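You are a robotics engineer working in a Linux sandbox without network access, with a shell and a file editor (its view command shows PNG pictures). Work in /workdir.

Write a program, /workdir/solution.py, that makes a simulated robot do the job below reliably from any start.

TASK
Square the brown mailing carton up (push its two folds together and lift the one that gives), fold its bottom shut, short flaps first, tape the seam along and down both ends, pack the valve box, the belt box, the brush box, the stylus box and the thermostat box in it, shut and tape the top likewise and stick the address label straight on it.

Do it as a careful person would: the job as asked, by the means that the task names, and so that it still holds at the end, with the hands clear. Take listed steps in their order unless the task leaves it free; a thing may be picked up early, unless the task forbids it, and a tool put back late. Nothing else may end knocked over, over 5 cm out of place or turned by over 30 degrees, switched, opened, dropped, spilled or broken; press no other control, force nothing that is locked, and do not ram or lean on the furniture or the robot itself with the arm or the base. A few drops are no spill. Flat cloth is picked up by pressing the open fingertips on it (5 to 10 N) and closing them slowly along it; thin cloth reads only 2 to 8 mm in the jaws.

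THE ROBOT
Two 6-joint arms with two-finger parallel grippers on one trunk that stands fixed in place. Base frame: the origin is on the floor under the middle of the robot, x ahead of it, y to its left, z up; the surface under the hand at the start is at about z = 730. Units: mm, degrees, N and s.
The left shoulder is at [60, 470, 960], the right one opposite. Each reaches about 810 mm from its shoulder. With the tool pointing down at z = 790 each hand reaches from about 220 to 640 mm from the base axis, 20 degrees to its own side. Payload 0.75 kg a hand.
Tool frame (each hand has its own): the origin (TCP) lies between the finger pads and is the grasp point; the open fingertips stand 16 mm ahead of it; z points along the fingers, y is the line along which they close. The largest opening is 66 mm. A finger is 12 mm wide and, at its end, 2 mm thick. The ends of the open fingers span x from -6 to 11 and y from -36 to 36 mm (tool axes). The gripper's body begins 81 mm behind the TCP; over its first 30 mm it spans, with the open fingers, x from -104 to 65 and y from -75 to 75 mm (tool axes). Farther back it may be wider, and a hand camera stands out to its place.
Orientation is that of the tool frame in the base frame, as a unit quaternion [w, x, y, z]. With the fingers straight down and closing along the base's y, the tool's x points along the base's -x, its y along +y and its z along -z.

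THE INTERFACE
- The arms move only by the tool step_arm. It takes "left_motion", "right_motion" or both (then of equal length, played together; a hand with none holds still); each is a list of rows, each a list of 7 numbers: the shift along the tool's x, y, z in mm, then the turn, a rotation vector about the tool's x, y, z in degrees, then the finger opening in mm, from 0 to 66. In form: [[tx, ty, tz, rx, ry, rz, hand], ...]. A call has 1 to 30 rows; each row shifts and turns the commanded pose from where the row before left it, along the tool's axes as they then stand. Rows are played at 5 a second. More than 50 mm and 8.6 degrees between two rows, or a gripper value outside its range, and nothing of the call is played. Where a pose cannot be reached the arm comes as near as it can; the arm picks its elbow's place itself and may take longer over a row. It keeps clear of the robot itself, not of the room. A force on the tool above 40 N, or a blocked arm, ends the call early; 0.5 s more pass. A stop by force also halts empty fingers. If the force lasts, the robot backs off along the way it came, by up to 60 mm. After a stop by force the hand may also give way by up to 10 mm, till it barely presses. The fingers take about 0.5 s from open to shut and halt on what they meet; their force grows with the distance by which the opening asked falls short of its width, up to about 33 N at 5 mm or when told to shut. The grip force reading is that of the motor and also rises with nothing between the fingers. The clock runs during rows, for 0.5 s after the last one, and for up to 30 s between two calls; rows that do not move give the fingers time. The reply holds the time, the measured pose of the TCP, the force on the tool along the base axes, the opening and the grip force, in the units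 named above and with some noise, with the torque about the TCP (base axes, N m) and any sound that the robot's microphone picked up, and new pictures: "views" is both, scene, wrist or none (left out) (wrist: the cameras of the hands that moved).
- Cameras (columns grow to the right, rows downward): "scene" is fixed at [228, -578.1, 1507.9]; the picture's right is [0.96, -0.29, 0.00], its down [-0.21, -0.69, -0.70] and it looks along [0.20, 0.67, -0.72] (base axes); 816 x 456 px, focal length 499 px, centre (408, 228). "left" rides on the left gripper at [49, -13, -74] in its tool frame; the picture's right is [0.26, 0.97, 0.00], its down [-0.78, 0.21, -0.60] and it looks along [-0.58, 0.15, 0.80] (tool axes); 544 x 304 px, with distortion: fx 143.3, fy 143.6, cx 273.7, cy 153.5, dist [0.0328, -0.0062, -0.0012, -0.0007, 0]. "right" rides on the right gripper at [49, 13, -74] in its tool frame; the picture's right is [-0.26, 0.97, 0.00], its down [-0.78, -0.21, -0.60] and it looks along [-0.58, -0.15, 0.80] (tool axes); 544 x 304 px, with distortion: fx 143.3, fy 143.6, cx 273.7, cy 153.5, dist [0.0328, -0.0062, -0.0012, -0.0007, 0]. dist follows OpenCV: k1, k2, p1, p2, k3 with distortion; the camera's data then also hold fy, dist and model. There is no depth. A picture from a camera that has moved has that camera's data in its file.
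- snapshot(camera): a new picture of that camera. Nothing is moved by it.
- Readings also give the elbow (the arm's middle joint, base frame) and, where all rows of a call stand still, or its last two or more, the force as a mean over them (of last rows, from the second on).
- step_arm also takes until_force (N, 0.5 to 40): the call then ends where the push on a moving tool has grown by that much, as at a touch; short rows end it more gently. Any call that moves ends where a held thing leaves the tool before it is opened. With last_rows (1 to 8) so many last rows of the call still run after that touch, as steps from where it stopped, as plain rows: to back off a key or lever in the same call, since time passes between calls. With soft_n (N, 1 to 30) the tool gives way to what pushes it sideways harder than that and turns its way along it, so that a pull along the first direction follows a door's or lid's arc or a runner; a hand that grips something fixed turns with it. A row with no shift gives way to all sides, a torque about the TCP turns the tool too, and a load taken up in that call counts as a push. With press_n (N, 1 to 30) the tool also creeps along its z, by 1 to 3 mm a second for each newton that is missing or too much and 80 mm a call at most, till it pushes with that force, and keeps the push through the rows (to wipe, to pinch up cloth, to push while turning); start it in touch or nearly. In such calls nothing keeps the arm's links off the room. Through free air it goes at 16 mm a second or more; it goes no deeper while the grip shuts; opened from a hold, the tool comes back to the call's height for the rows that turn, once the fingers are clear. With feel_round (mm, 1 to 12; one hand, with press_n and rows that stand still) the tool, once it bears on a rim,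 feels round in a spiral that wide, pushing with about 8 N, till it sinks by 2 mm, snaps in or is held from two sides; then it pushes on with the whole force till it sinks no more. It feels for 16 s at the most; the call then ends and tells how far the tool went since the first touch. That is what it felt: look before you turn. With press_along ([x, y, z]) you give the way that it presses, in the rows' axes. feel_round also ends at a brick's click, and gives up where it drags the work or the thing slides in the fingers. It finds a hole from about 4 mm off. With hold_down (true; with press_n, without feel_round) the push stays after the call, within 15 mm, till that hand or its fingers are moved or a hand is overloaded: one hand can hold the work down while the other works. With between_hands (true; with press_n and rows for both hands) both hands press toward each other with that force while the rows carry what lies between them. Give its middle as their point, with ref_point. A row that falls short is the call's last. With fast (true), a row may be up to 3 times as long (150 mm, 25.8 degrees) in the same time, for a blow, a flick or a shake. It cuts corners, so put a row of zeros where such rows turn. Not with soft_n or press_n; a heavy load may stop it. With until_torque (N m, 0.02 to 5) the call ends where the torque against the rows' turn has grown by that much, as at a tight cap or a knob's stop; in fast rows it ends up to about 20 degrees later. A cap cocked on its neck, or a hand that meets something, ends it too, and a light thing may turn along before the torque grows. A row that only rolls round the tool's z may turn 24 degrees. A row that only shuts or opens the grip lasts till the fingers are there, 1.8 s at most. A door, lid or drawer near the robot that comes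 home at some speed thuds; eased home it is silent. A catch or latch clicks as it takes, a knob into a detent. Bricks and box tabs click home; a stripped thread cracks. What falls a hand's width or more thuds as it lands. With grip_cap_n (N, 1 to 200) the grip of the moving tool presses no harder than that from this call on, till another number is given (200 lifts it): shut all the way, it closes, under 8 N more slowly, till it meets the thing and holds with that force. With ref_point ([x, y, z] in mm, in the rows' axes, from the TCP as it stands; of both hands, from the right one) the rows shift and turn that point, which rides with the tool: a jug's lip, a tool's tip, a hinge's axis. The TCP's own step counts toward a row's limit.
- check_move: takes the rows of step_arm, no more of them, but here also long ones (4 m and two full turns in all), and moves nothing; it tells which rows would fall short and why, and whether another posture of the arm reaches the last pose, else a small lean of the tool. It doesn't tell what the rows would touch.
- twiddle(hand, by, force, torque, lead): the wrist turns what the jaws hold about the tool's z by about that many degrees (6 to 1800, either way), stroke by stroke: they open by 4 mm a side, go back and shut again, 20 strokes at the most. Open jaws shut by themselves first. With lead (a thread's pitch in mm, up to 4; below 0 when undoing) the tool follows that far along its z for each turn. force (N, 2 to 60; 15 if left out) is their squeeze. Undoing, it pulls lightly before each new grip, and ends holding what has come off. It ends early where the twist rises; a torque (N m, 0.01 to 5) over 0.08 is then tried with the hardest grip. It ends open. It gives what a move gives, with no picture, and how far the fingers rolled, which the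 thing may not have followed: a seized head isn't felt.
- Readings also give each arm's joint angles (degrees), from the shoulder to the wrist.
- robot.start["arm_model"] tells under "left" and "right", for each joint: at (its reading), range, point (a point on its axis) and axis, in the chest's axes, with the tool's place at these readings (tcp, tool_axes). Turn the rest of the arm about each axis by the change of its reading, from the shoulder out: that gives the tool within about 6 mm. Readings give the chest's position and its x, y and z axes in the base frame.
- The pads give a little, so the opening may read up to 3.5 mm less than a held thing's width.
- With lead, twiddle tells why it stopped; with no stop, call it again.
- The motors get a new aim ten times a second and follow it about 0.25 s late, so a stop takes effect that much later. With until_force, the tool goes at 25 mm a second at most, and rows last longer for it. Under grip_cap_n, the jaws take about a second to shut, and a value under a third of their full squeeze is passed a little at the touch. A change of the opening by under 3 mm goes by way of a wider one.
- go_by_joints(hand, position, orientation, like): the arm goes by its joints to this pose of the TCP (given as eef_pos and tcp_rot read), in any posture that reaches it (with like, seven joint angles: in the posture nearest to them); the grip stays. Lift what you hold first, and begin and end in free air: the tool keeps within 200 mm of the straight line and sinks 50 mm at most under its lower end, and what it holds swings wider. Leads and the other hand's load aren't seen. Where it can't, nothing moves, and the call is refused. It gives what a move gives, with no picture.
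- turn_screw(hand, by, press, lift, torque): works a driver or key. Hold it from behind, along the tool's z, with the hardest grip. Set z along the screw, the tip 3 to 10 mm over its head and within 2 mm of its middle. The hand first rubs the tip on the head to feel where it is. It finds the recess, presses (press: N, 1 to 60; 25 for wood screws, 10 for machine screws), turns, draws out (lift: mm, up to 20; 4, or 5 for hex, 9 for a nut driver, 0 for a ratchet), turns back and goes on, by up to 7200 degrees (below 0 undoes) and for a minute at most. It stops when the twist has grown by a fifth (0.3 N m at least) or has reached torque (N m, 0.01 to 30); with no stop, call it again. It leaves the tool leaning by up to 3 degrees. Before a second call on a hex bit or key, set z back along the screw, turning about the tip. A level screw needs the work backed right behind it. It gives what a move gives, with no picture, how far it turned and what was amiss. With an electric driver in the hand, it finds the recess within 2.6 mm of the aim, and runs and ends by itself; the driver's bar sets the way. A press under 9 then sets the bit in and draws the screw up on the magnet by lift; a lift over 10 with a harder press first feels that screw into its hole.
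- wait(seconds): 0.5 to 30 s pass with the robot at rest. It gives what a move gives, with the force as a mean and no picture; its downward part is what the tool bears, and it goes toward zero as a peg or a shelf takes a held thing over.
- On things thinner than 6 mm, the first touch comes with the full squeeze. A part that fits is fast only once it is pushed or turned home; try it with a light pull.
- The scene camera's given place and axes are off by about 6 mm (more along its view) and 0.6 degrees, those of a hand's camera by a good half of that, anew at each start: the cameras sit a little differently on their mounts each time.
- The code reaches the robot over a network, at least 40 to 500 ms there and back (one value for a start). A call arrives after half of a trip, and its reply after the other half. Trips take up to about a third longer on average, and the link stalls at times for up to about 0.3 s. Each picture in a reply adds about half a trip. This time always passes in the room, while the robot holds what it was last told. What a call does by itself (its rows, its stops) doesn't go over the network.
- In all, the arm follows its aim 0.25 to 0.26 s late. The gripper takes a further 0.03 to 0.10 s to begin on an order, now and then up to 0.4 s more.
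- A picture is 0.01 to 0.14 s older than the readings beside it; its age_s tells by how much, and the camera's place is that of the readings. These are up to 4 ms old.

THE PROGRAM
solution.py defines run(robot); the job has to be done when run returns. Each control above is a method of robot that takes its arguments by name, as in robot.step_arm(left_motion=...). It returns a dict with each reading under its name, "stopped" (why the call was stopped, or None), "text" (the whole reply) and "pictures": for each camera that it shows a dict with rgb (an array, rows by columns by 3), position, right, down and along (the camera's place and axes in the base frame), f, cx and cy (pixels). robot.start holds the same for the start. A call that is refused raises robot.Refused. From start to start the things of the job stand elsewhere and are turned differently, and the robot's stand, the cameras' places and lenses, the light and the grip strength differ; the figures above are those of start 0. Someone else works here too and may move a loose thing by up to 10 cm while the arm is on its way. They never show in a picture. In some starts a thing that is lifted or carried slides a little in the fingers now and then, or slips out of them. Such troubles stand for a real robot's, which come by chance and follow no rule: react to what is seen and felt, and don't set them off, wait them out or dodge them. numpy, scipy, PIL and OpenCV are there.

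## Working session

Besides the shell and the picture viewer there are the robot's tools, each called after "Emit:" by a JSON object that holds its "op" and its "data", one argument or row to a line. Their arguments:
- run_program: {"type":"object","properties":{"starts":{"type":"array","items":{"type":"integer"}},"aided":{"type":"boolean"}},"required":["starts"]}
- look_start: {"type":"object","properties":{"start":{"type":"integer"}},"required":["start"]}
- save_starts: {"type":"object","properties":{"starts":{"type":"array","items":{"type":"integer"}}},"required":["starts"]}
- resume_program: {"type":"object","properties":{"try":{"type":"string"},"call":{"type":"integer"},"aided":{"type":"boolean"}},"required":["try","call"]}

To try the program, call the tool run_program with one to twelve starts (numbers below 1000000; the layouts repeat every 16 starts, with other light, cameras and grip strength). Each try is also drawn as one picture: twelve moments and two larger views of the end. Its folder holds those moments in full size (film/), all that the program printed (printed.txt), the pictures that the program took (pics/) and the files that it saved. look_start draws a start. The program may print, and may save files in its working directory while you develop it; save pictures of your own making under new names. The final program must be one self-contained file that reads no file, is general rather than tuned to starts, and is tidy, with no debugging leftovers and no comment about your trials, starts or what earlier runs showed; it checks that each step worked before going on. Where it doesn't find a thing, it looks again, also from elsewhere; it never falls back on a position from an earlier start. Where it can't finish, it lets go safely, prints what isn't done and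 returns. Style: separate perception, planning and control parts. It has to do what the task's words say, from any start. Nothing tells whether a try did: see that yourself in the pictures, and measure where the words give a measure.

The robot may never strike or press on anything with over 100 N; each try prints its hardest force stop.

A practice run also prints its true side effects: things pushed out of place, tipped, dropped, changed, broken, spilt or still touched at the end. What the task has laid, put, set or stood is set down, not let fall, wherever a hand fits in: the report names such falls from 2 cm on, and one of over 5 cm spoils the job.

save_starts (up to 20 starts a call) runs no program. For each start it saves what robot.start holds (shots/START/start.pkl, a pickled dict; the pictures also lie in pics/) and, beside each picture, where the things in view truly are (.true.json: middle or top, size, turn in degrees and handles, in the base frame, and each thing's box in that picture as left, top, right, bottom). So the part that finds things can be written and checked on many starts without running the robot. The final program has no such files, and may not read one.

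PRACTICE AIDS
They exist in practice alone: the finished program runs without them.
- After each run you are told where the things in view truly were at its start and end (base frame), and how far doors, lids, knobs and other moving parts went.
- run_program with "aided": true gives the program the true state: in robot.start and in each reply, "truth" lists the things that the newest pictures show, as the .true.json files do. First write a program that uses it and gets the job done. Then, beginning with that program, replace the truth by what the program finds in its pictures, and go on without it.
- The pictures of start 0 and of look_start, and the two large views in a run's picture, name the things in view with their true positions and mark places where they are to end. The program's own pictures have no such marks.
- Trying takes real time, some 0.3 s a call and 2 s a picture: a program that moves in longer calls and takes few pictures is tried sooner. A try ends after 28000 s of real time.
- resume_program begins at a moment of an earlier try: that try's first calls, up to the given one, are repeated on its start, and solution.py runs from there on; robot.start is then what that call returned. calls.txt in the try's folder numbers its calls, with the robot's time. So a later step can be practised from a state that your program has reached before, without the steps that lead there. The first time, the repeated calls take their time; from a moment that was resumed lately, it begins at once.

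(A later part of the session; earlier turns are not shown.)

Emit:
{"op": "run_program", "data": {
  "starts": [1,2,4,7,9,11,12,15],
  "aided": true
}}

```text
start 1: the program ran to its end; ended at 584 s after 288 calls; force stops 0; side effects: none; picture: runs/064_start1/film.png
truly, at the start (base frame, mm): brown mailing carton middle [476.0, 92.0, 732.0], turned -97.0 degrees; valve box middle [419.0, 458.0, 758.0], turned 91.0 degrees; brown mailing carton inside top [432.0, 97.0, 813.0], turned -97.0 degrees; belt box middle [534.0, 471.0, 751.0], turned 91.0 degrees; brush box middle [426.0, 335.0, 753.0], turned 91.0 degrees; stylus box middle [542.0, 371.0, 750.0], turned 91.0 degrees; thermostat box middle [529.0, 287.0, 755.0], turned 91.0 degrees; address label middle [659.0, -230.0, 805.0], turned -90.0 degrees; brown mailing carton back bottom flap middle [367.0, -56.0, 741.0], turned to 0.0 degrees (shut 90.0, open 0.0); brown mailing carton right bottom flap middle [367.0, -87.0, 735.0], turned to -0.0 degrees (shut 90.0, open 0.0); brown mailing carton front bottom flap middle [386.0, 103.0, 732.0], turned to 0.0 degrees (shut 90.0, open 0.0); brown mailing carton back wall middle [457.0, -67.0, 741.0], turned to 178.0 degrees (shut 90.0, open 0.0); brown mailing carton left bottom flap middle [393.0, 132.0, 738.0], turned to 0.0 degrees (shut 90.0, open 0.0); brown mailing carton right wall middle [454.0, -97.0, 735.0], turned to 2.0 degrees (shut 90.0, open 0.0); brown mailing carton left wall middle [480.0, 122.0, 738.0], turned to 2.0 degrees (shut 90.0, open 0.0); order board middle [487.0, 382.0, 734.0], turned 1.0 degrees
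truly, at the end (base frame, mm): brown mailing carton middle [287.0, 8.0, 861.0], turned -64.0 degrees; valve box middle [419.0, 458.0, 758.0], turned 91.0 degrees; brown mailing carton inside top [361.0, 44.0, 906.0], turned -64.0 degrees; belt box middle [534.0, 471.0, 751.0], turned 91.0 degrees; brush box middle [426.0, 335.0, 753.0], turned 91.0 degrees; stylus box middle [542.0, 371.0, 750.0], turned 91.0 degrees; thermostat box middle [529.0, 287.0, 755.0], turned 91.0 degrees; address label middle [659.0, -230.0, 805.0], turned -90.0 degrees; brown mailing carton front bottom flap middle [316.0, 22.0, 936.0], turned to 53.3 degrees (shut 90.0, open 0.0); brown mailing carton left bottom flap middle [329.0, 104.0, 904.0], turned to 95.8 degrees (shut 90.0, open 0.0); brown mailing carton right bottom flap middle [395.0, -22.0, 905.0], turned to 94.5 degrees (shut 90.0, open 0.0); brown mailing carton left wall middle [313.0, 142.0, 861.0], turned to 87.6 degrees (shut 90.0, open 0.0); brown mailing carton right wall middle [411.0, -60.0, 861.0], turned to 87.6 degrees (shut 90.0, open 0.0); brown mailing carton back bottom flap middle [435.0, 73.0, 953.0], turned to 3.8 degrees (shut 90.0, open 0.0); brown mailing carton left top flap middle [313.0, 142.0, 774.0], turned to -1.4 degrees (shut 90.0, open 0.0); brown mailing carton front top flap middle [288.0, 9.0, 770.0], turned to 1.9 degrees (shut 90.0, open 0.0)
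truly, parts that move: brown mailing carton back bottom flap turns from 90 (shut) to 0 (open) degrees: 0 at the start, -60.2 to 32.4 on the way, 3.8 at the end; brown mailing carton right bottom flap turns from 90 (shut) to 0 (open) degrees: -0 at the start, -0 to 155.1 on the way, 94.5 at the end; brown mailing carton front bottom flap turns from 90 (shut) to 0 (open) degrees: 0 at the start, -69.6 to 90.5 on the way, 53.3 at the end; brown mailing carton back wall turns from 90 (shut) to 0 (open) degrees: 178 at the start, 45 to 178 on the way, 92.4 at the end; brown mailing carton left bottom flap turns from 90 (shut) to 0 (open) degrees: 0 at the start, 0 to 157.5 on the way, 95.8 at the end; brown mailing carton right wall turns from 90 (shut) to 0 (open) degrees: 2 at the start, 2 to 135 on the way, 87.6 at the end; brown mailing carton left wall turns from 90 (shut) to 0 (open) degrees: 2 at the start, 2 to 100.1 on the way, 87.6 at the end; brown mailing carton left top flap turns from 90 (shut) to 0 (open) degrees: 0 at the start, -1.4 to 0 on the way, -1.4 at the end
trouble 146 a long flap is caught on a short one
trouble 218 a long flap is caught on a short one
trouble 287 a long flap is caught on a short one

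start 2: the program ran to its end; ended at 467 s after 270 calls; force stops 1, the hardest at 40 N; side effects: none; picture: runs/064_start2/film.png
truly, at the start (base frame, mm): brown mailing carton middle [327.0, -16.0, 732.0], turned -93.0 degrees; valve box middle [292.0, 283.0, 758.0], turned 178.0 degrees; brown mailing carton inside top [283.0, -14.0, 813.0], turned -93.0 degrees; belt box middle [287.0, 400.0, 751.0], turned 178.0 degrees; brush box middle [415.0, 282.0, 753.0], turned 178.0 degrees; stylus box middle [387.0, 400.0, 750.0], turned 178.0 degrees; thermostat box middle [471.0, 382.0, 755.0], turned 178.0 degrees; address label middle [509.0, -280.0, 805.0], turned -90.0 degrees; brown mailing carton left wall middle [329.0, 14.0, 738.0], turned to 2.0 degrees (shut 90.0, open 0.0); brown mailing carton left bottom flap middle [241.0, 18.0, 738.0], turned to 0.0 degrees (shut 90.0, open 0.0); brown mailing carton front bottom flap middle [236.0, -11.0, 732.0], turned to 0.0 degrees (shut 90.0, open 0.0); brown mailing carton left top flap middle [416.0, 9.0, 738.0], turned to 0.0 degrees (shut 90.0, open 0.0); order board middle [373.0, 346.0, 734.0], turned 88.0 degrees; brown mailing carton front top flap middle [418.0, -22.0, 732.0], turned to 0.0 degrees (shut 90.0, open 0.0); brown mailing carton back wall middle [318.0, -176.0, 741.0], turned to 178.0 degrees (shut 90.0, open 0.0); brown mailing carton back bottom flap middle [227.0, -171.0, 741.0], turned to 0.0 degrees (shut 90.0, open 0.0)
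truly, at the end (base frame, mm): brown mailing carton middle [329.0, -83.0, 861.0], turned -54.0 degrees; valve box middle [292.0, 283.0, 758.0], turned 178.0 degrees; brown mailing carton inside top [395.0, -35.0, 906.0], turned -54.0 degrees; belt box middle [287.0, 400.0, 751.0], turned 178.0 degrees; brush box middle [415.0, 282.0, 753.0], turned 178.0 degrees; stylus box middle [387.0, 400.0, 750.0], turned 178.0 degrees; thermostat box middle [471.0, 382.0, 755.0], turned 178.0 degrees; address label middle [509.0, -280.0, 805.0], turned -90.0 degrees; brown mailing carton left bottom flap middle [354.0, 19.0, 905.0], turned to 95.1 degrees (shut 90.0, open 0.0); brown mailing carton right bottom flap middle [440.0, -94.0, 906.0], turned to 93.1 degrees (shut 90.0, open 0.0); brown mailing carton left wall middle [331.0, 53.0, 861.0], turned to 87.6 degrees (shut 90.0, open 0.0); brown mailing carton right wall middle [463.0, -128.0, 861.0], turned to 87.6 degrees (shut 90.0, open 0.0); brown mailing carton back bottom flap middle [432.0, -16.0, 912.0], turned to 90.4 degrees (shut 90.0, open 0.0); brown mailing carton front bottom flap middle [362.0, -59.0, 912.0], turned to 90.4 degrees (shut 90.0, open 0.0); brown mailing carton back wall middle [465.0, 8.0, 861.0], turned to 92.4 degrees (shut 90.0, open 0.0); label feeder middle [535.0, -280.0, 767.0], turned -90.0 degrees
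truly, parts that move: brown mailing carton left wall turns from 90 (shut) to 0 (open) degrees: 2 at the start, 2 to 94.5 on the way, 87.6 at the end; brown mailing carton left bottom flap turns from 90 (shut) to 0 (open) degrees: 0 at the start, 0 to 157.4 on the way, 95.1 at the end; brown mailing carton front bottom flap turns from 90 (shut) to 0 (open) degrees: 0 at the start, -50 to 90.6 on the way, 90.4 at the end; brown mailing carton left top flap turns from 90 (shut) to 0 (open) degrees: 0 at the start, 0 to 0 on the way, 0 at the end; brown mailing carton front top flap turns from 90 (shut) to 0 (open) degrees: 0 at the start, -0.1 to 2.3 on the way, -0.1 at the end; brown mailing carton back wall turns from 90 (shut) to 0 (open) degrees: 178 at the start, 45 to 178 on the way, 92.4 at the end; brown mailing carton back bottom flap turns from 90 (shut) to 0 (open) degrees: 0 at the start, -53.8 to 90.5 on the way, 90.4 at the end; brown mailing carton back top flap turns from 90 (shut) to 0 (open) degrees: 0 at the start, -1.3 to 1 on the way, 1 at the end
trouble 46 stopped in row 3 (right hand): the force on the tool passed its limit at 40 N (the reading
trouble 179 the carton does not come to its place
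trouble 269 the tape does not cover the seam and its ends

start 4: the program ran to its end; ended at 170 s after 114 calls; force stops 2, the hardest at 50 N; side effects: order back is still touched; picture: runs/064_start4/film.png
truly, at the start (base frame, mm): brown mailing carton middle [361.0, 41.0, 732.0], turned -97.0 degrees; valve box middle [292.0, 395.0, 758.0], turned 121.0 degrees; brown mailing carton inside top [317.0, 47.0, 813.0], turned -97.0 degrees; belt box middle [387.0, 463.0, 751.0], turned 121.0 degrees; brush box middle [359.0, 292.0, 753.0], turned 121.0 degrees; stylus box middle [442.0, 380.0, 750.0], turned 121.0 degrees; thermostat box middle [473.0, 300.0, 755.0], turned 121.0 degrees; address label middle [559.0, -280.0, 805.0], turned -90.0 degrees; order board middle [389.0, 362.0, 734.0], turned 31.0 degrees; brown mailing carton front bottom flap middle [271.0, 53.0, 732.0], turned to 0.0 degrees (shut 90.0, open 0.0); brown mailing carton left bottom flap middle [278.0, 83.0, 738.0], turned to 0.0 degrees (shut 90.0, open 0.0); brown mailing carton back bottom flap middle [250.0, -105.0, 741.0], turned to 0.0 degrees (shut 90.0, open 0.0); brown mailing carton back wall middle [341.0, -117.0, 741.0], turned to 178.0 degrees (shut 90.0, open 0.0); brown mailing carton left wall middle [365.0, 71.0, 738.0], turned to 2.0 degrees (shut 90.0, open 0.0); brown mailing carton left top flap middle [452.0, 60.0, 738.0], turned to 0.0 degrees (shut 90.0, open 0.0); brown mailing carton front top flap middle [452.0, 30.0, 732.0], turned to 0.0 degrees (shut 90.0, open 0.0)
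truly, at the end (base frame, mm): brown mailing carton middle [370.0, -37.0, 736.0], turned -92.0 degrees; valve box middle [292.0, 395.0, 758.0], turned 121.0 degrees; brown mailing carton inside top [325.0, -38.0, 817.0], turned -92.0 degrees; belt box middle [387.0, 463.0, 751.0], turned 121.0 degrees; brush box middle [359.0, 292.0, 753.0], turned 121.0 degrees; stylus box middle [442.0, 380.0, 750.0], turned 121.0 degrees; thermostat box middle [473.0, 300.0, 755.0], turned 121.0 degrees; address label middle [559.0, -280.0, 805.0], turned -90.0 degrees; brown mailing carton right wall middle [363.0, -227.0, 732.0], turned to 2.0 degrees (shut 90.0, open 0.0); brown mailing carton left wall middle [371.0, -7.0, 743.0], turned to 2.0 degrees (shut 90.0, open 0.0); brown mailing carton back wall middle [364.0, -197.0, 739.0], turned to 178.0 degrees (shut 90.0, open 0.0); brown mailing carton right bottom flap middle [276.0, -224.0, 732.0], turned to 0.2 degrees (shut 90.0, open 0.0); brown mailing carton right top flap middle [451.0, -230.0, 732.0], turned to 0.1 degrees (shut 90.0, open 0.0); brown mailing carton left bottom flap middle [283.0, -4.0, 743.0], turned to 0.0 degrees (shut 90.0, open 0.0); brown mailing carton left top flap middle [458.0, -10.0, 743.0], turned to 0.0 degrees (shut 90.0, open 0.0); brown mailing carton back bottom flap middle [273.0, -194.0, 739.0], turned to 0.0 degrees (shut 90.0, open 0.0)
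truly, parts that move: brown mailing carton front bottom flap turns from 90 (shut) to 0 (open) degrees: 0 at the start, 0 to 0.1 on the way, 0.1 at the end; brown mailing carton left bottom flap turns from 90 (shut) to 0 (open) degrees: 0 at the start, 0 to 0 on the way, 0 at the end; brown mailing carton back bottom flap turns from 90 (shut) to 0 (open) degrees: 0 at the start, 0 to 0 on the way, 0 at the end; brown mailing carton back wall turns from 90 (shut) to 0 (open) degrees: 178 at the start, 178 to 178 on the way, 178 at the end; brown mailing carton left wall turns from 90 (shut) to 0 (open) degrees: 2 at the start, 2 to 2 on the way, 2 at the end; brown mailing carton left top flap turns from 90 (shut) to 0 (open) degrees: 0 at the start, 0 to 0 on the way, 0 at the end; brown mailing carton front top flap turns from 90 (shut) to 0 (open) degrees: 0 at the start, 0 to 0.1 on the way, 0.1 at the end; brown mailing carton back top flap turns from 90 (shut) to 0 (open) degrees: 0 at the start, 0 to 0 on the way, 0 at the end
trouble 83 the carton has not stayed square
trouble 92 stopped in row 13 (right hand): the force on the tool passed its limit at 47 N (the readin
trouble 113 stopped in row 13 (right hand): the force on the tool passed its limit at 50 N (the readin

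start 7: the program ran to its end; ended at 591 s after 275 calls; force stops 0; side effects: none; picture: runs/064_start7/film.png
truly, at the start (base frame, mm): valve box middle [430.0, 458.0, 758.0], turned 98.0 degrees; brown mailing carton inside top [445.0, 105.0, 813.0], turned -90.0 degrees; belt box middle [543.0, 484.0, 751.0], turned 98.0 degrees; brush box middle [451.0, 337.0, 753.0], turned 98.0 degrees; stylus box middle [562.0, 386.0, 750.0], turned 98.0 degrees; thermostat box middle [559.0, 301.0, 755.0], turned 98.0 degrees; address label middle [659.0, -230.0, 805.0], turned -90.0 degrees; brown mailing carton back bottom flap middle [399.0, -55.0, 741.0], turned to 0.0 degrees (shut 90.0, open 0.0); brown mailing carton right bottom flap middle [403.0, -85.0, 735.0], turned to -0.0 degrees (shut 90.0, open 0.0); brown mailing carton front bottom flap middle [399.0, 105.0, 732.0], turned to 0.0 degrees (shut 90.0, open 0.0); brown mailing carton left bottom flap middle [403.0, 135.0, 738.0], turned to 0.0 degrees (shut 90.0, open 0.0); brown mailing carton back wall middle [490.0, -55.0, 741.0], turned to 178.0 degrees (shut 90.0, open 0.0); brown mailing carton right wall middle [490.0, -85.0, 735.0], turned to 2.0 degrees (shut 90.0, open 0.0); brown mailing carton left wall middle [490.0, 135.0, 738.0], turned to 2.0 degrees (shut 90.0, open 0.0); order board middle [506.0, 390.0, 734.0], turned 8.0 degrees; brown mailing carton back top flap middle [581.0, -55.0, 741.0], turned to 0.0 degrees (shut 90.0, open 0.0)
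truly, at the end (base frame, mm): brown mailing carton middle [279.0, 3.0, 861.0], turned -67.0 degrees; valve box middle [430.0, 458.0, 758.0], turned 98.0 degrees; belt box middle [543.0, 484.0, 751.0], turned 98.0 degrees; brush box middle [451.0, 337.0, 753.0], turned 98.0 degrees; stylus box middle [562.0, 386.0, 750.0], turned 98.0 degrees; thermostat box middle [559.0, 301.0, 755.0], turned 98.0 degrees; address label middle [659.0, -230.0, 805.0], turned -90.0 degrees; brown mailing carton front bottom flap middle [309.0, 16.0, 936.0], turned to 53.2 degrees (shut 90.0, open 0.0); brown mailing carton right bottom flap middle [385.0, -33.0, 904.0], turned to 95.9 degrees (shut 90.0, open 0.0); brown mailing carton left bottom flap middle [326.0, 97.0, 904.0], turned to 95.6 degrees (shut 90.0, open 0.0); brown mailing carton left wall middle [312.0, 135.0, 861.0], turned to 87.6 degrees (shut 90.0, open 0.0); brown mailing carton right wall middle [400.0, -71.0, 861.0], turned to 87.6 degrees (shut 90.0, open 0.0); brown mailing carton back bottom flap middle [430.0, 60.0, 953.0], turned to 4.0 degrees (shut 90.0, open 0.0); brown mailing carton back wall middle [432.0, 61.0, 861.0], turned to 92.4 degrees (shut 90.0, open 0.0); brown mailing carton front top flap middle [281.0, 4.0, 770.0], turned to 1.7 degrees (shut 90.0, open 0.0); brown mailing carton left top flap middle [312.0, 136.0, 774.0], turned to -0.8 degrees (shut 90.0, open 0.0)
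truly, parts that move: brown mailing carton back bottom flap turns from 90 (shut) to 0 (open) degrees: 0 at the start, -62.7 to 32.8 on the way, 4 at the end; brown mailing carton right bottom flap turns from 90 (shut) to 0 (open) degrees: -0 at the start, -0 to 157.6 on the way, 95.9 at the end; brown mailing carton front bottom flap turns from 90 (shut) to 0 (open) degrees: 0 at the start, -57.2 to 90.6 on the way, 53.2 at the end; brown mailing carton left bottom flap turns from 90 (shut) to 0 (open) degrees: 0 at the start, 0 to 157.3 on the way, 95.6 at the end; brown mailing carton back wall turns from 90 (shut) to 0 (open) degrees: 178 at the start, 45 to 178 on the way, 92.4 at the end; brown mailing carton right wall turns from 90 (shut) to 0 (open) degrees: 2 at the start, 2 to 135 on the way, 87.6 at the end; brown mailing carton left wall turns from 90 (shut) to 0 (open) degrees: 2 at the start, 2 to 95.4 on the way, 87.6 at the end; brown mailing carton back top flap turns from 90 (shut) to 0 (open) degrees: 0 at the start, -1.4 to 2.9 on the way, -1.3 at the end
trouble 130 a long flap is caught on a short one
trouble 203 a long flap is caught on a short one
trouble 274 a long flap is caught on a short one

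start 9: the program ran to its end; ended at 441 s after 238 calls; force stops 1, the hardest at 40 N; side effects: none; picture: runs/064_start9/film.png
truly, at the start (base frame, mm): brown mailing carton middle [390.0, 55.0, 732.0], turned -90.0 degrees; valve box middle [315.0, 469.0, 758.0], turned 87.0 degrees; brown mailing carton inside top [345.0, 55.0, 813.0], turned -90.0 degrees; belt box middle [431.0, 473.0, 751.0], turned 87.0 degrees; brush box middle [313.0, 346.0, 753.0], turned 87.0 degrees; stylus box middle [431.0, 373.0, 750.0], turned 87.0 degrees; thermostat box middle [412.0, 290.0, 755.0], turned 87.0 degrees; address label middle [559.0, -280.0, 805.0], turned -90.0 degrees; order board middle [377.0, 388.0, 734.0], turned -3.0 degrees; brown mailing carton back bottom flap middle [299.0, -105.0, 741.0], turned to 0.0 degrees (shut 90.0, open 0.0); brown mailing carton front bottom flap middle [299.0, 55.0, 732.0], turned to 0.0 degrees (shut 90.0, open 0.0); brown mailing carton back wall middle [390.0, -105.0, 741.0], turned to 178.0 degrees (shut 90.0, open 0.0); brown mailing carton left bottom flap middle [303.0, 85.0, 738.0], turned to 0.0 degrees (shut 90.0, open 0.0); brown mailing carton left wall middle [390.0, 85.0, 738.0], turned to 2.0 degrees (shut 90.0, open 0.0); brown mailing carton back top flap middle [481.0, -105.0, 741.0], turned to 0.0 degrees (shut 90.0, open 0.0); brown mailing carton front top flap middle [481.0, 55.0, 732.0], turned to 0.0 degrees (shut 90.0, open 0.0)
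truly, at the end (base frame, mm): brown mailing carton middle [239.0, 3.0, 861.0], turned -71.0 degrees; valve box middle [315.0, 469.0, 758.0], turned 87.0 degrees; brown mailing carton inside top [317.0, 29.0, 906.0], turned -71.0 degrees; belt box middle [431.0, 473.0, 751.0], turned 87.0 degrees; brush box middle [313.0, 346.0, 753.0], turned 87.0 degrees; stylus box middle [431.0, 373.0, 750.0], turned 87.0 degrees; thermostat box middle [412.0, 290.0, 755.0], turned 87.0 degrees; address label middle [559.0, -280.0, 805.0], turned -90.0 degrees; brown mailing carton front bottom flap middle [268.0, 12.0, 939.0], turned to 48.6 degrees (shut 90.0, open 0.0); brown mailing carton left bottom flap middle [294.0, 93.0, 904.0], turned to 95.4 degrees (shut 90.0, open 0.0); brown mailing carton right bottom flap middle [342.0, -41.0, 906.0], turned to 93.4 degrees (shut 90.0, open 0.0); brown mailing carton left wall middle [282.0, 132.0, 861.0], turned to 87.6 degrees (shut 90.0, open 0.0); brown mailing carton right wall middle [354.0, -80.0, 861.0], turned to 87.6 degrees (shut 90.0, open 0.0); brown mailing carton back bottom flap middle [392.0, 47.0, 953.0], turned to 6.8 degrees (shut 90.0, open 0.0); brown mailing carton left top flap middle [283.0, 131.0, 774.0], turned to 0.8 degrees (shut 90.0, open 0.0); brown mailing carton front top flap middle [243.0, 4.0, 770.0], turned to 5.8 degrees (shut 90.0, open 0.0)
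truly, parts that move: brown mailing carton back bottom flap turns from 90 (shut) to 0 (open) degrees: 0 at the start, -64.2 to 35.3 on the way, 6.8 at the end; brown mailing carton front bottom flap turns from 90 (shut) to 0 (open) degrees: 0 at the start, -54.8 to 90.5 on the way, 48.6 at the end; brown mailing carton back wall turns from 90 (shut) to 0 (open) degrees: 178 at the start, 45 to 178 on the way, 92.4 at the end; brown mailing carton left bottom flap turns from 90 (shut) to 0 (open) degrees: 0 at the start, 0 to 157.7 on the way, 95.4 at the end; brown mailing carton left wall turns from 90 (shut) to 0 (open) degrees: 2 at the start, 2 to 95.9 on the way, 87.6 at the end; brown mailing carton back top flap turns from 90 (shut) to 0 (open) degrees: 0 at the start, -1.2 to 6.1 on the way, 1 at the end; brown mailing carton front top flap turns from 90 (shut) to 0 (open) degrees: 0 at the start, 0 to 8 on the way, 5.8 at the end; brown mailing carton left top flap turns from 90 (shut) to 0 (open) degrees: 0 at the start, 0 to 0.8 on the way, 0.8 at the end
trouble 127 a long flap is caught on a short one
trouble 169 stopped in row 19 (right hand): the force on the tool passed its limit at 40 N (the readin
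trouble 237 a long flap is caught on a short one

start 11: the program ran to its end; ended at 602 s after 354 calls; force stops 0; side effects: none; picture: runs/064_start11/film.png
truly, at the start (base frame, mm): valve box middle [432.0, 454.0, 758.0], turned 16.0 degrees; brown mailing carton inside top [400.0, 25.0, 813.0], turned -123.0 degrees; belt box middle [475.0, 346.0, 751.0], turned 16.0 degrees; brush box middle [315.0, 416.0, 753.0], turned 16.0 degrees; stylus box middle [380.0, 313.0, 750.0], turned 16.0 degrees; thermostat box middle [295.0, 303.0, 755.0], turned 16.0 degrees; address label middle [550.0, -327.0, 805.0], turned -91.0 degrees; order board middle [376.0, 369.0, 734.0], turned -74.0 degrees; brown mailing carton back bottom flap middle [273.0, -82.0, 741.0], turned to 0.0 degrees (shut 90.0, open 0.0); brown mailing carton back wall middle [349.0, -133.0, 741.0], turned to 178.0 degrees (shut 90.0, open 0.0); brown mailing carton front bottom flap middle [361.0, 51.0, 732.0], turned to 0.0 degrees (shut 90.0, open 0.0); brown mailing carton left bottom flap middle [381.0, 74.0, 738.0], turned to 0.0 degrees (shut 90.0, open 0.0); brown mailing carton left wall middle [454.0, 26.0, 738.0], turned to 2.0 degrees (shut 90.0, open 0.0); brown mailing carton right bottom flap middle [260.0, -110.0, 735.0], turned to -0.0 degrees (shut 90.0, open 0.0); brown mailing carton right wall middle [333.0, -158.0, 735.0], turned to 2.0 degrees (shut 90.0, open 0.0); brown mailing carton back top flap middle [426.0, -183.0, 741.0], turned to 0.0 degrees (shut 90.0, open 0.0)
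truly, at the end (base frame, mm): brown mailing carton middle [336.0, -65.0, 861.0], turned -56.0 degrees; valve box middle [432.0, 454.0, 758.0], turned 16.0 degrees; brown mailing carton inside top [405.0, -19.0, 906.0], turned -56.0 degrees; belt box middle [475.0, 346.0, 751.0], turned 16.0 degrees; brush box middle [315.0, 416.0, 753.0], turned 16.0 degrees; stylus box middle [380.0, 313.0, 750.0], turned 16.0 degrees; thermostat box middle [295.0, 303.0, 755.0], turned 16.0 degrees; address label middle [550.0, -327.0, 805.0], turned -91.0 degrees; brown mailing carton left bottom flap middle [366.0, 37.0, 904.0], turned to 95.2 degrees (shut 90.0, open 0.0); brown mailing carton right bottom flap middle [447.0, -81.0, 906.0], turned to 93.0 degrees (shut 90.0, open 0.0); brown mailing carton left wall middle [345.0, 71.0, 861.0], turned to 87.6 degrees (shut 90.0, open 0.0); brown mailing carton right wall middle [468.0, -115.0, 861.0], turned to 87.6 degrees (shut 90.0, open 0.0); brown mailing carton back bottom flap middle [442.0, -2.0, 912.0], turned to 90.4 degrees (shut 90.0, open 0.0); brown mailing carton front bottom flap middle [370.0, -42.0, 912.0], turned to 90.3 degrees (shut 90.0, open 0.0); brown mailing carton back wall middle [476.0, 20.0, 861.0], turned to 92.4 degrees (shut 90.0, open 0.0); brown mailing carton left top flap middle [345.0, 71.0, 774.0], turned to -0.0 degrees (shut 90.0, open 0.0)
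truly, parts that move: brown mailing carton back bottom flap turns from 90 (shut) to 0 (open) degrees: 0 at the start, -60.4 to 90.4 on the way, 90.4 at the end; brown mailing carton back wall turns from 90 (shut) to 0 (open) degrees: 178 at the start, 45 to 178 on the way, 92.4 at the end; brown mailing carton front bottom flap turns from 90 (shut) to 0 (open) degrees: 0 at the start, -49.7 to 90.5 on the way, 90.3 at the end; brown mailing carton left bottom flap turns from 90 (shut) to 0 (open) degrees: 0 at the start, 0 to 157.7 on the way, 95.2 at the end; brown mailing carton left wall turns from 90 (shut) to 0 (open) degrees: 2 at the start, 2 to 95.8 on the way, 87.6 at the end; brown mailing carton right bottom flap turns from 90 (shut) to 0 (open) degrees: -0 at the start, -0 to 154.1 on the way, 93 at the end; brown mailing carton right wall turns from 90 (shut) to 0 (open) degrees: 2 at the start, 2 to 135 on the way, 87.6 at the end; brown mailing carton back top flap turns from 90 (shut) to 0 (open) degrees: 0 at the start, -6.6 to 4.5 on the way, 4.2 at the end
trouble 170 the tape gun does not get round the corner
trouble 246 the tape gun does not get round the corner
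trouble 353 the tape does not cover the seam and its ends

start 12: the program ran to its end; ended at 555 s after 302 calls; force stops 0; side effects: order is still touched; picture: runs/064_start12/film.png
truly, at the start (base frame, mm): brown mailing carton middle [310.0, 18.0, 732.0], turned -94.0 degrees; valve box middle [422.0, 444.0, 758.0], turned 11.0 degrees; brown mailing carton inside top [266.0, 21.0, 813.0], turned -94.0 degrees; belt box middle [453.0, 332.0, 751.0], turned 11.0 degrees; brush box middle [302.0, 418.0, 753.0], turned 11.0 degrees; stylus box middle [356.0, 309.0, 750.0], turned 11.0 degrees; thermostat box middle [270.0, 308.0, 755.0], turned 11.0 degrees; address label middle [492.0, -262.0, 805.0], turned -95.0 degrees; brown mailing carton left top flap middle [399.0, 43.0, 738.0], turned to 0.0 degrees (shut 90.0, open 0.0); brown mailing carton left wall middle [312.0, 48.0, 738.0], turned to 2.0 degrees (shut 90.0, open 0.0); brown mailing carton front top flap middle [401.0, 12.0, 732.0], turned to 0.0 degrees (shut 90.0, open 0.0); brown mailing carton left bottom flap middle [225.0, 54.0, 738.0], turned to 0.0 degrees (shut 90.0, open 0.0); brown mailing carton back wall middle [300.0, -141.0, 741.0], turned to 178.0 degrees (shut 90.0, open 0.0); brown mailing carton back top flap middle [391.0, -147.0, 741.0], turned to 0.0 degrees (shut 90.0, open 0.0); brown mailing carton front bottom flap middle [219.0, 24.0, 732.0], turned to 0.0 degrees (shut 90.0, open 0.0); brown mailing carton back bottom flap middle [209.0, -135.0, 741.0], turned to 0.0 degrees (shut 90.0, open 0.0)
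truly, at the end (base frame, mm): brown mailing carton middle [349.0, -43.0, 861.0], turned -63.0 degrees; valve box middle [422.0, 444.0, 758.0], turned 11.0 degrees; brown mailing carton inside top [422.0, -6.0, 906.0], turned -63.0 degrees; belt box middle [453.0, 332.0, 751.0], turned 11.0 degrees; brush box middle [302.0, 418.0, 753.0], turned 11.0 degrees; stylus box middle [356.0, 309.0, 750.0], turned 11.0 degrees; thermostat box middle [270.0, 308.0, 755.0], turned 11.0 degrees; address label middle [492.0, -262.0, 805.0], turned -95.0 degrees; brown mailing carton front bottom flap middle [378.0, -28.0, 937.0], turned to 52.9 degrees (shut 90.0, open 0.0); brown mailing carton left bottom flap middle [389.0, 55.0, 905.0], turned to 94.6 degrees (shut 90.0, open 0.0); red tape gun middle [359.0, -447.0, 759.0], turned -5.0 degrees; brown mailing carton left wall middle [372.0, 91.0, 861.0], turned to 87.9 degrees (shut 90.0, open 0.0); brown mailing carton back bottom flap middle [485.0, 21.0, 950.0], turned to 19.8 degrees (shut 90.0, open 0.0); brown mailing carton right bottom flap middle [457.0, -71.0, 906.0], turned to 92.4 degrees (shut 90.0, open 0.0); brown mailing carton back wall middle [497.0, 27.0, 861.0], turned to 92.1 degrees (shut 90.0, open 0.0); brown mailing carton front top flap middle [349.0, -43.0, 770.0], turned to -0.1 degrees (shut 90.0, open 0.0)
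truly, parts that move: brown mailing carton left top flap turns from 90 (shut) to 0 (open) degrees: 0 at the start, 0 to 0 on the way, 0 at the end; brown mailing carton left wall turns from 90 (shut) to 0 (open) degrees: 2 at the start, 2 to 94.3 on the way, 87.9 at the end; brown mailing carton front top flap turns from 90 (shut) to 0 (open) degrees: 0 at the start, -0.1 to 10.5 on the way, -0.1 at the end; brown mailing carton left bottom flap turns from 90 (shut) to 0 (open) degrees: 0 at the start, 0 to 157.1 on the way, 94.6 at the end; brown mailing carton back wall turns from 90 (shut) to 0 (open) degrees: 178 at the start, 45 to 178 on the way, 92.1 at the end; brown mailing carton back top flap turns from 90 (shut) to 0 (open) degrees: 0 at the start, -7.2 to 0.2 on the way, 0.1 at the end; brown mailing carton front bottom flap turns from 90 (shut) to 0 (open) degrees: 0 at the start, -50.4 to 90.5 on the way, 52.9 at the end; brown mailing carton back bottom flap turns from 90 (shut) to 0 (open) degrees: 0 at the start, -56.5 to 43.7 on the way, 19.8 at the end
trouble 180 the tape gun does not get round the corner
trouble 250 the tape gun does not get round the corner
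trouble 301 it has been moved

start 15: the program ran to its end; ended at 598 s after 340 calls; force stops 0; side effects: order gun is still touched; picture: runs/064_start15/film.png
truly, at the start (base frame, mm): brown mailing carton middle [316.0, 78.0, 732.0], turned -95.0 degrees; valve box middle [355.0, 464.0, 758.0], turned 87.0 degrees; brown mailing carton inside top [271.0, 82.0, 813.0], turned -95.0 degrees; belt box middle [472.0, 468.0, 751.0], turned 87.0 degrees; brush box middle [353.0, 341.0, 753.0], turned 87.0 degrees; stylus box middle [471.0, 368.0, 750.0], turned 87.0 degrees; thermostat box middle [452.0, 285.0, 755.0], turned 87.0 degrees; address label middle [509.0, -280.0, 805.0], turned -90.0 degrees; brown mailing carton left wall middle [318.0, 108.0, 738.0], turned to 2.0 degrees (shut 90.0, open 0.0); brown mailing carton front bottom flap middle [225.0, 87.0, 732.0], turned to 0.0 degrees (shut 90.0, open 0.0); brown mailing carton left bottom flap middle [231.0, 116.0, 738.0], turned to 0.0 degrees (shut 90.0, open 0.0); brown mailing carton back wall middle [301.0, -81.0, 741.0], turned to 178.0 degrees (shut 90.0, open 0.0); brown mailing carton back bottom flap middle [210.0, -72.0, 741.0], turned to 0.0 degrees (shut 90.0, open 0.0); brown mailing carton front top flap middle [407.0, 70.0, 732.0], turned to 0.0 degrees (shut 90.0, open 0.0); brown mailing carton left top flap middle [405.0, 100.0, 738.0], turned to 0.0 degrees (shut 90.0, open 0.0); brown mailing carton back top flap middle [392.0, -89.0, 741.0], turned to 0.0 degrees (shut 90.0, open 0.0)
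truly, at the end (base frame, mm): brown mailing carton middle [323.0, 12.0, 861.0], turned -71.0 degrees; valve box middle [355.0, 464.0, 758.0], turned 87.0 degrees; brown mailing carton inside top [400.0, 39.0, 906.0], turned -71.0 degrees; belt box middle [472.0, 468.0, 751.0], turned 87.0 degrees; brush box middle [353.0, 341.0, 753.0], turned 87.0 degrees; stylus box middle [471.0, 368.0, 750.0], turned 87.0 degrees; thermostat box middle [452.0, 285.0, 755.0], turned 87.0 degrees; address label middle [514.0, -286.0, 805.0], turned -86.0 degrees; brown mailing carton front bottom flap middle [353.0, 22.0, 937.0], turned to 52.8 degrees (shut 90.0, open 0.0); red tape gun middle [447.0, -139.0, 1028.0], turned -172.0 degrees; brown mailing carton left bottom flap middle [376.0, 102.0, 905.0], turned to 95.2 degrees (shut 90.0, open 0.0); brown mailing carton right bottom flap middle [426.0, -31.0, 906.0], turned to 92.6 degrees (shut 90.0, open 0.0); brown mailing carton back bottom flap middle [463.0, 54.0, 949.0], turned to 24.6 degrees (shut 90.0, open 0.0); brown mailing carton left wall middle [364.0, 141.0, 861.0], turned to 87.6 degrees (shut 90.0, open 0.0); brown mailing carton right wall middle [438.0, -70.0, 861.0], turned to 87.6 degrees (shut 90.0, open 0.0); brown mailing carton front top flap middle [323.0, 12.0, 770.0], turned to 0.1 degrees (shut 90.0, open 0.0)
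truly, parts that move: brown mailing carton left wall turns from 90 (shut) to 0 (open) degrees: 2 at the start, 2 to 135 on the way, 87.6 at the end; brown mailing carton front bottom flap turns from 90 (shut) to 0 (open) degrees: 0 at the start, -53.4 to 90.4 on the way, 52.8 at the end; brown mailing carton left bottom flap turns from 90 (shut) to 0 (open) degrees: 0 at the start, 0 to 157.1 on the way, 95.2 at the end; brown mailing carton back wall turns from 90 (shut) to 0 (open) degrees: 178 at the start, 45 to 178 on the way, 92.4 at the end; brown mailing carton back bottom flap turns from 90 (shut) to 0 (open) degrees: 0 at the start, -59.5 to 51.5 on the way, 24.6 at the end; brown mailing carton front top flap turns from 90 (shut) to 0 (open) degrees: 0 at the start, -0.2 to 6.5 on the way, 0.1 at the end; brown mailing carton left top flap turns from 90 (shut) to 0 (open) degrees: 0 at the start, 0 to 0 on the way, 0 at the end; brown mailing carton back top flap turns from 90 (shut) to 0 (open) degrees: 0 at the start, -0.6 to 0.5 on the way, -0.6 at the end
trouble 190 the tape gun does not get round the corner
trouble 266 the tape gun does not get round the corner
trouble 339 the tape gun does not get round the corner
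```

```bash
cd /workdir/runs; for s in 1 7 9; do echo == $s; awk '/STEP 5/{f=1} f{print} /Trouble/{if(f)exit}' 064_start$s/dev.txt | cut -c1-200;done; for s in 2 11 12 15; do echo == $s; awk '/STEP 5/{f=1} f{print} /STEP 6/{exit}' 064_start$s/dev.txt | cut -c1-200;done; grep -h "rolled\|clasp" 064*/dev.txt | cut -c1-170
```

```text
== 1
STEP 5 fold the long bottom flaps call 115 t=222
  128 carton (397,59,-77.1) 0 -34 -16 0.78 165 guess (389,58,-78.3) true (387,52,-78.0) 1 96 94 -25 -30
  131 -- long l dp [21. 11. 15.] F [ 6.  4. 24.] 0.0 r dp [-15.   6.   5.] F [-3.  0. 12.] 0.0
  138 carton (369,49,-64.0) 3 58 14 0.85 170 guess (397,59,-77.1) true (365,42,-65.0) 2 95 94 53 16
  142 carton (370,48,-63.9) 1 51 17 0.97 143 guess (397,59,-77.1) true (365,42,-65.0) 2 95 94 53 16
  146 carton (370,48,-63.7) 2 51 17 0.90 179 guess (397,59,-77.1) true (365,42,-65.0) 2 95 94 53 16
Trouble with "fold the long bottom flaps": a long flap is caught on a short one
== 7
STEP 5 fold the long bottom flaps call 112 t=232
  115 -- long l dp [27. 14. 17.] F [12. -1. 17.] 0.2 r dp [-17.   7.   5.] F [-2. -1. 15.] 0.1
  122 carton (379,37,-64.2) 0 51 14 0.83 173 guess (401,46,-80.2) true (375,42,-64.0) 2 95 93 53 11
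  126 carton (377,40,-64.2) 4 51 17 0.91 151 guess (401,46,-80.2) true (375,42,-64.0) 2 95 93 53 11
  130 carton (380,38,-64.2) 2 51 17 0.90 186 guess (401,46,-80.2) true (375,42,-64.0) 2 95 93 53 11
Trouble with "fold the long bottom flaps": a long flap is caught on a short one
== 9
STEP 5 fold the long bottom flaps call 109 t=200
  112 -- long l dp [27. 13. 19.] F [ 5.  5. 26.] 0.0 r dp [-16.   5.   5.] F [-1.  3. 14.] 0.0
  119 carton (341,25,-70.4) 2 51 6 0.88 241 guess (364,33,-86.2) true (337,29,-69.0) 2 95 93 53 6
  123 carton (339,26,-69.8) 2 55 6 0.94 187 guess (364,33,-86.2) true (337,29,-69.0) 2 95 93 53 6
  127 carton (343,26,-70.3) 2 55 17 0.91 215 guess (364,33,-86.2) true (337,29,-69.0) 2 95 93 53 6
Trouble with "fold the long bottom flaps": a long flap is caught on a short one
== 2
STEP 5 fold the long bottom flaps call 124 t=216
  127 -- long l dp [15.  6.  9.] F [ 5.  1. 14.] 0.0 r dp [-14.   7.   5.] F [-1.  2. 12.] 0.0
  134 carton (341,42,-72.5) 0 55 51 0.90 264 guess (344,37,-86.2) true (347,42,-72.0) 0 95 93 53 53
STEP 6 tape the bottom call 134 t=246
== 11
STEP 5 fold the long bottom flaps call 112 t=204
  115 -- long l dp [25.  9. 17.] F [ 8.  2. 17.] 0.1 r dp [-14.   7.   4.] F [-1. -0. 13.] 0.0
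  122 carton (350,61,-68.9) 1 55 36 0.94 260 guess (365,60,-78.6) true (348,61,-69.0) 1 95 93 53 35
STEP 6 tape the bottom call 122 t=234
== 12
STEP 5 fold the long bottom flaps call 112 t=223
  115 -- long l dp [27. 11. 14.] F [10. -1. 16.] 0.2 r dp [-19.   6.   4.] F [-3. -2. 16.] 0.3
  122 carton (331,54,-75.1) 3 55 21 0.85 230 guess (353,56,-90.7) true (337,52,-76.0) 2 95 92 53 21
  126 carton (332,53,-75.8) 3 55 21 0.91 251 guess (353,56,-90.7) true (337,52,-76.0) 2 95 92 53 21
  130 carton (335,52,-75.3) 1 55 85 0.91 215 guess (353,56,-90.7) true (337,52,-76.0) 2 95 92 53 21
STEP 6 tape the bottom call 130 t=262
== 15
STEP 5 fold the long bottom flaps call 109 t=203
  122 carton (352,40,-86.7) -3 -34 30 0.77 188 guess (349,39,-85.8) true (344,39,-87.0) -1 95 93 -28 -31
  125 -- long l dp [28.  9. 18.] F [11.  1. 18.] 0.0 r dp [-21.   6.   4.] F [-5. -2. 14.] 0.0
  132 carton (334,36,-74.3) -2 51 25 0.84 218 guess (352,40,-86.7) true (332,39,-74.0) 1 95 93 53 25
  136 carton (332,37,-74.5) 2 130 25 0.89 210 guess (352,40,-86.7) true (332,39,-74.0) 1 95 93 53 25
  140 carton (335,36,-73.3) 0 55 85 0.83 184 guess (352,40,-86.7) true (332,39,-74.0) 1 95 93 53 25
STEP 6 tape the bottom call 140 t=261
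  78 -- clasp l dp [1. 4. 0.] F [-4. 12.  4.] 60.0 r dp [ 4. -2.  1.] F [ -4. -13.   2.] 60.0
  80 -- rolled bB=0 lB=0 rB=0 lT=0 rT=0 bW=92 lW=88 rW=88 l dp [-4.  0.  0.] F [-9. 12.  0.] 59.9 r dp [ 7. -3.  4.] F [ -6. -14.   2.] 59.8
  80 -- clasp l dp [ 1.  2. -0.] F [-4. 14.  4.] 59.9 r dp [ 2. -3.  0.] F [ -4. -16.   5.] 59.5
  82 -- rolled bB=0 lB=0 rB=0 lT=0 rT=0 bW=90 lW=90 rW=90 l dp [-2. -1. -1.] F [-8. 11.  1.] 60.0 r dp [ 5. -3.  4.] F [ -6. -13.   1.] 59.8
  78 -- clasp l dp [0. 1. 0.] F [-0.  9.  1.] 59.7 r dp [ 1. -0.  1.] F [-3. -9.  5.] 59.9
  80 -- rolled bB=0 lB=0 rB=0 lT=0 rT=0 bW=92 lW=88 rW=88 l dp [-1. -1.  2.] F [-6.  8.  1.] 59.7 r dp [ 4. -1.  1.] F [ -6. -10.   0.] 59.9
  77 -- clasp l dp [ 1. -1. -3.] F [-2.  9. -3.] 60.0 r dp [-1.  1.  1.] F [ -1. -11.   3.] 60.0
  79 -- rolled bB=0 lB=0 rB=0 lT=0 rT=0 bW=87 lW=93 rW=93 l dp [4. 0. 0.] F [-6.  9.  1.] 59.8 r dp [-0.  2.  2.] F [ -5. -10.   1.] 60.0
  91 -- clasp l dp [ 2. -1.  2.] F [-5. 14.  4.] 59.8 r dp [ 2. -2.  0.] F [ -2. -14.   3.] 59.8
  93 -- rolled bB=0 lB=0 rB=0 lT=0 rT=0 bW=91 lW=89 rW=89 l dp [ 1. -0.  2.] F [-8. 10.  1.] 60.0 r dp [ 5. -1.  4.] F [ -5. -13.  -0.] 59.8
  79 -- clasp l dp [ 1.  1. -2.] F [-4. 12.  1.] 59.8 r dp [ 3. -1.  2.] F [ -5. -14.   5.] 60.2
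  81 -- rolled bB=0 lB=0 rB=0 lT=0 rT=0 bW=89 lW=91 rW=91 l dp [ 0.  0. -1.] F [-8. 10.  0.] 59.8 r dp [ 5. -1.  5.] F [ -7. -13.   2.] 60.2
  77 -- clasp l dp [ 3.  2. -2.] F [-4. 12.  3.] 59.8 r dp [ 0. -1. -0.] F [ -4. -14.   6.] 59.7
  79 -- rolled bB=0 lB=0 rB=0 lT=0 rT=0 bW=91 lW=89 rW=89 l dp [ 3.  1. -1.] F [-8. 12.  2.] 59.9 r dp [ 5. -2.  3.] F [ -5. -14.   2.] 59.9
```

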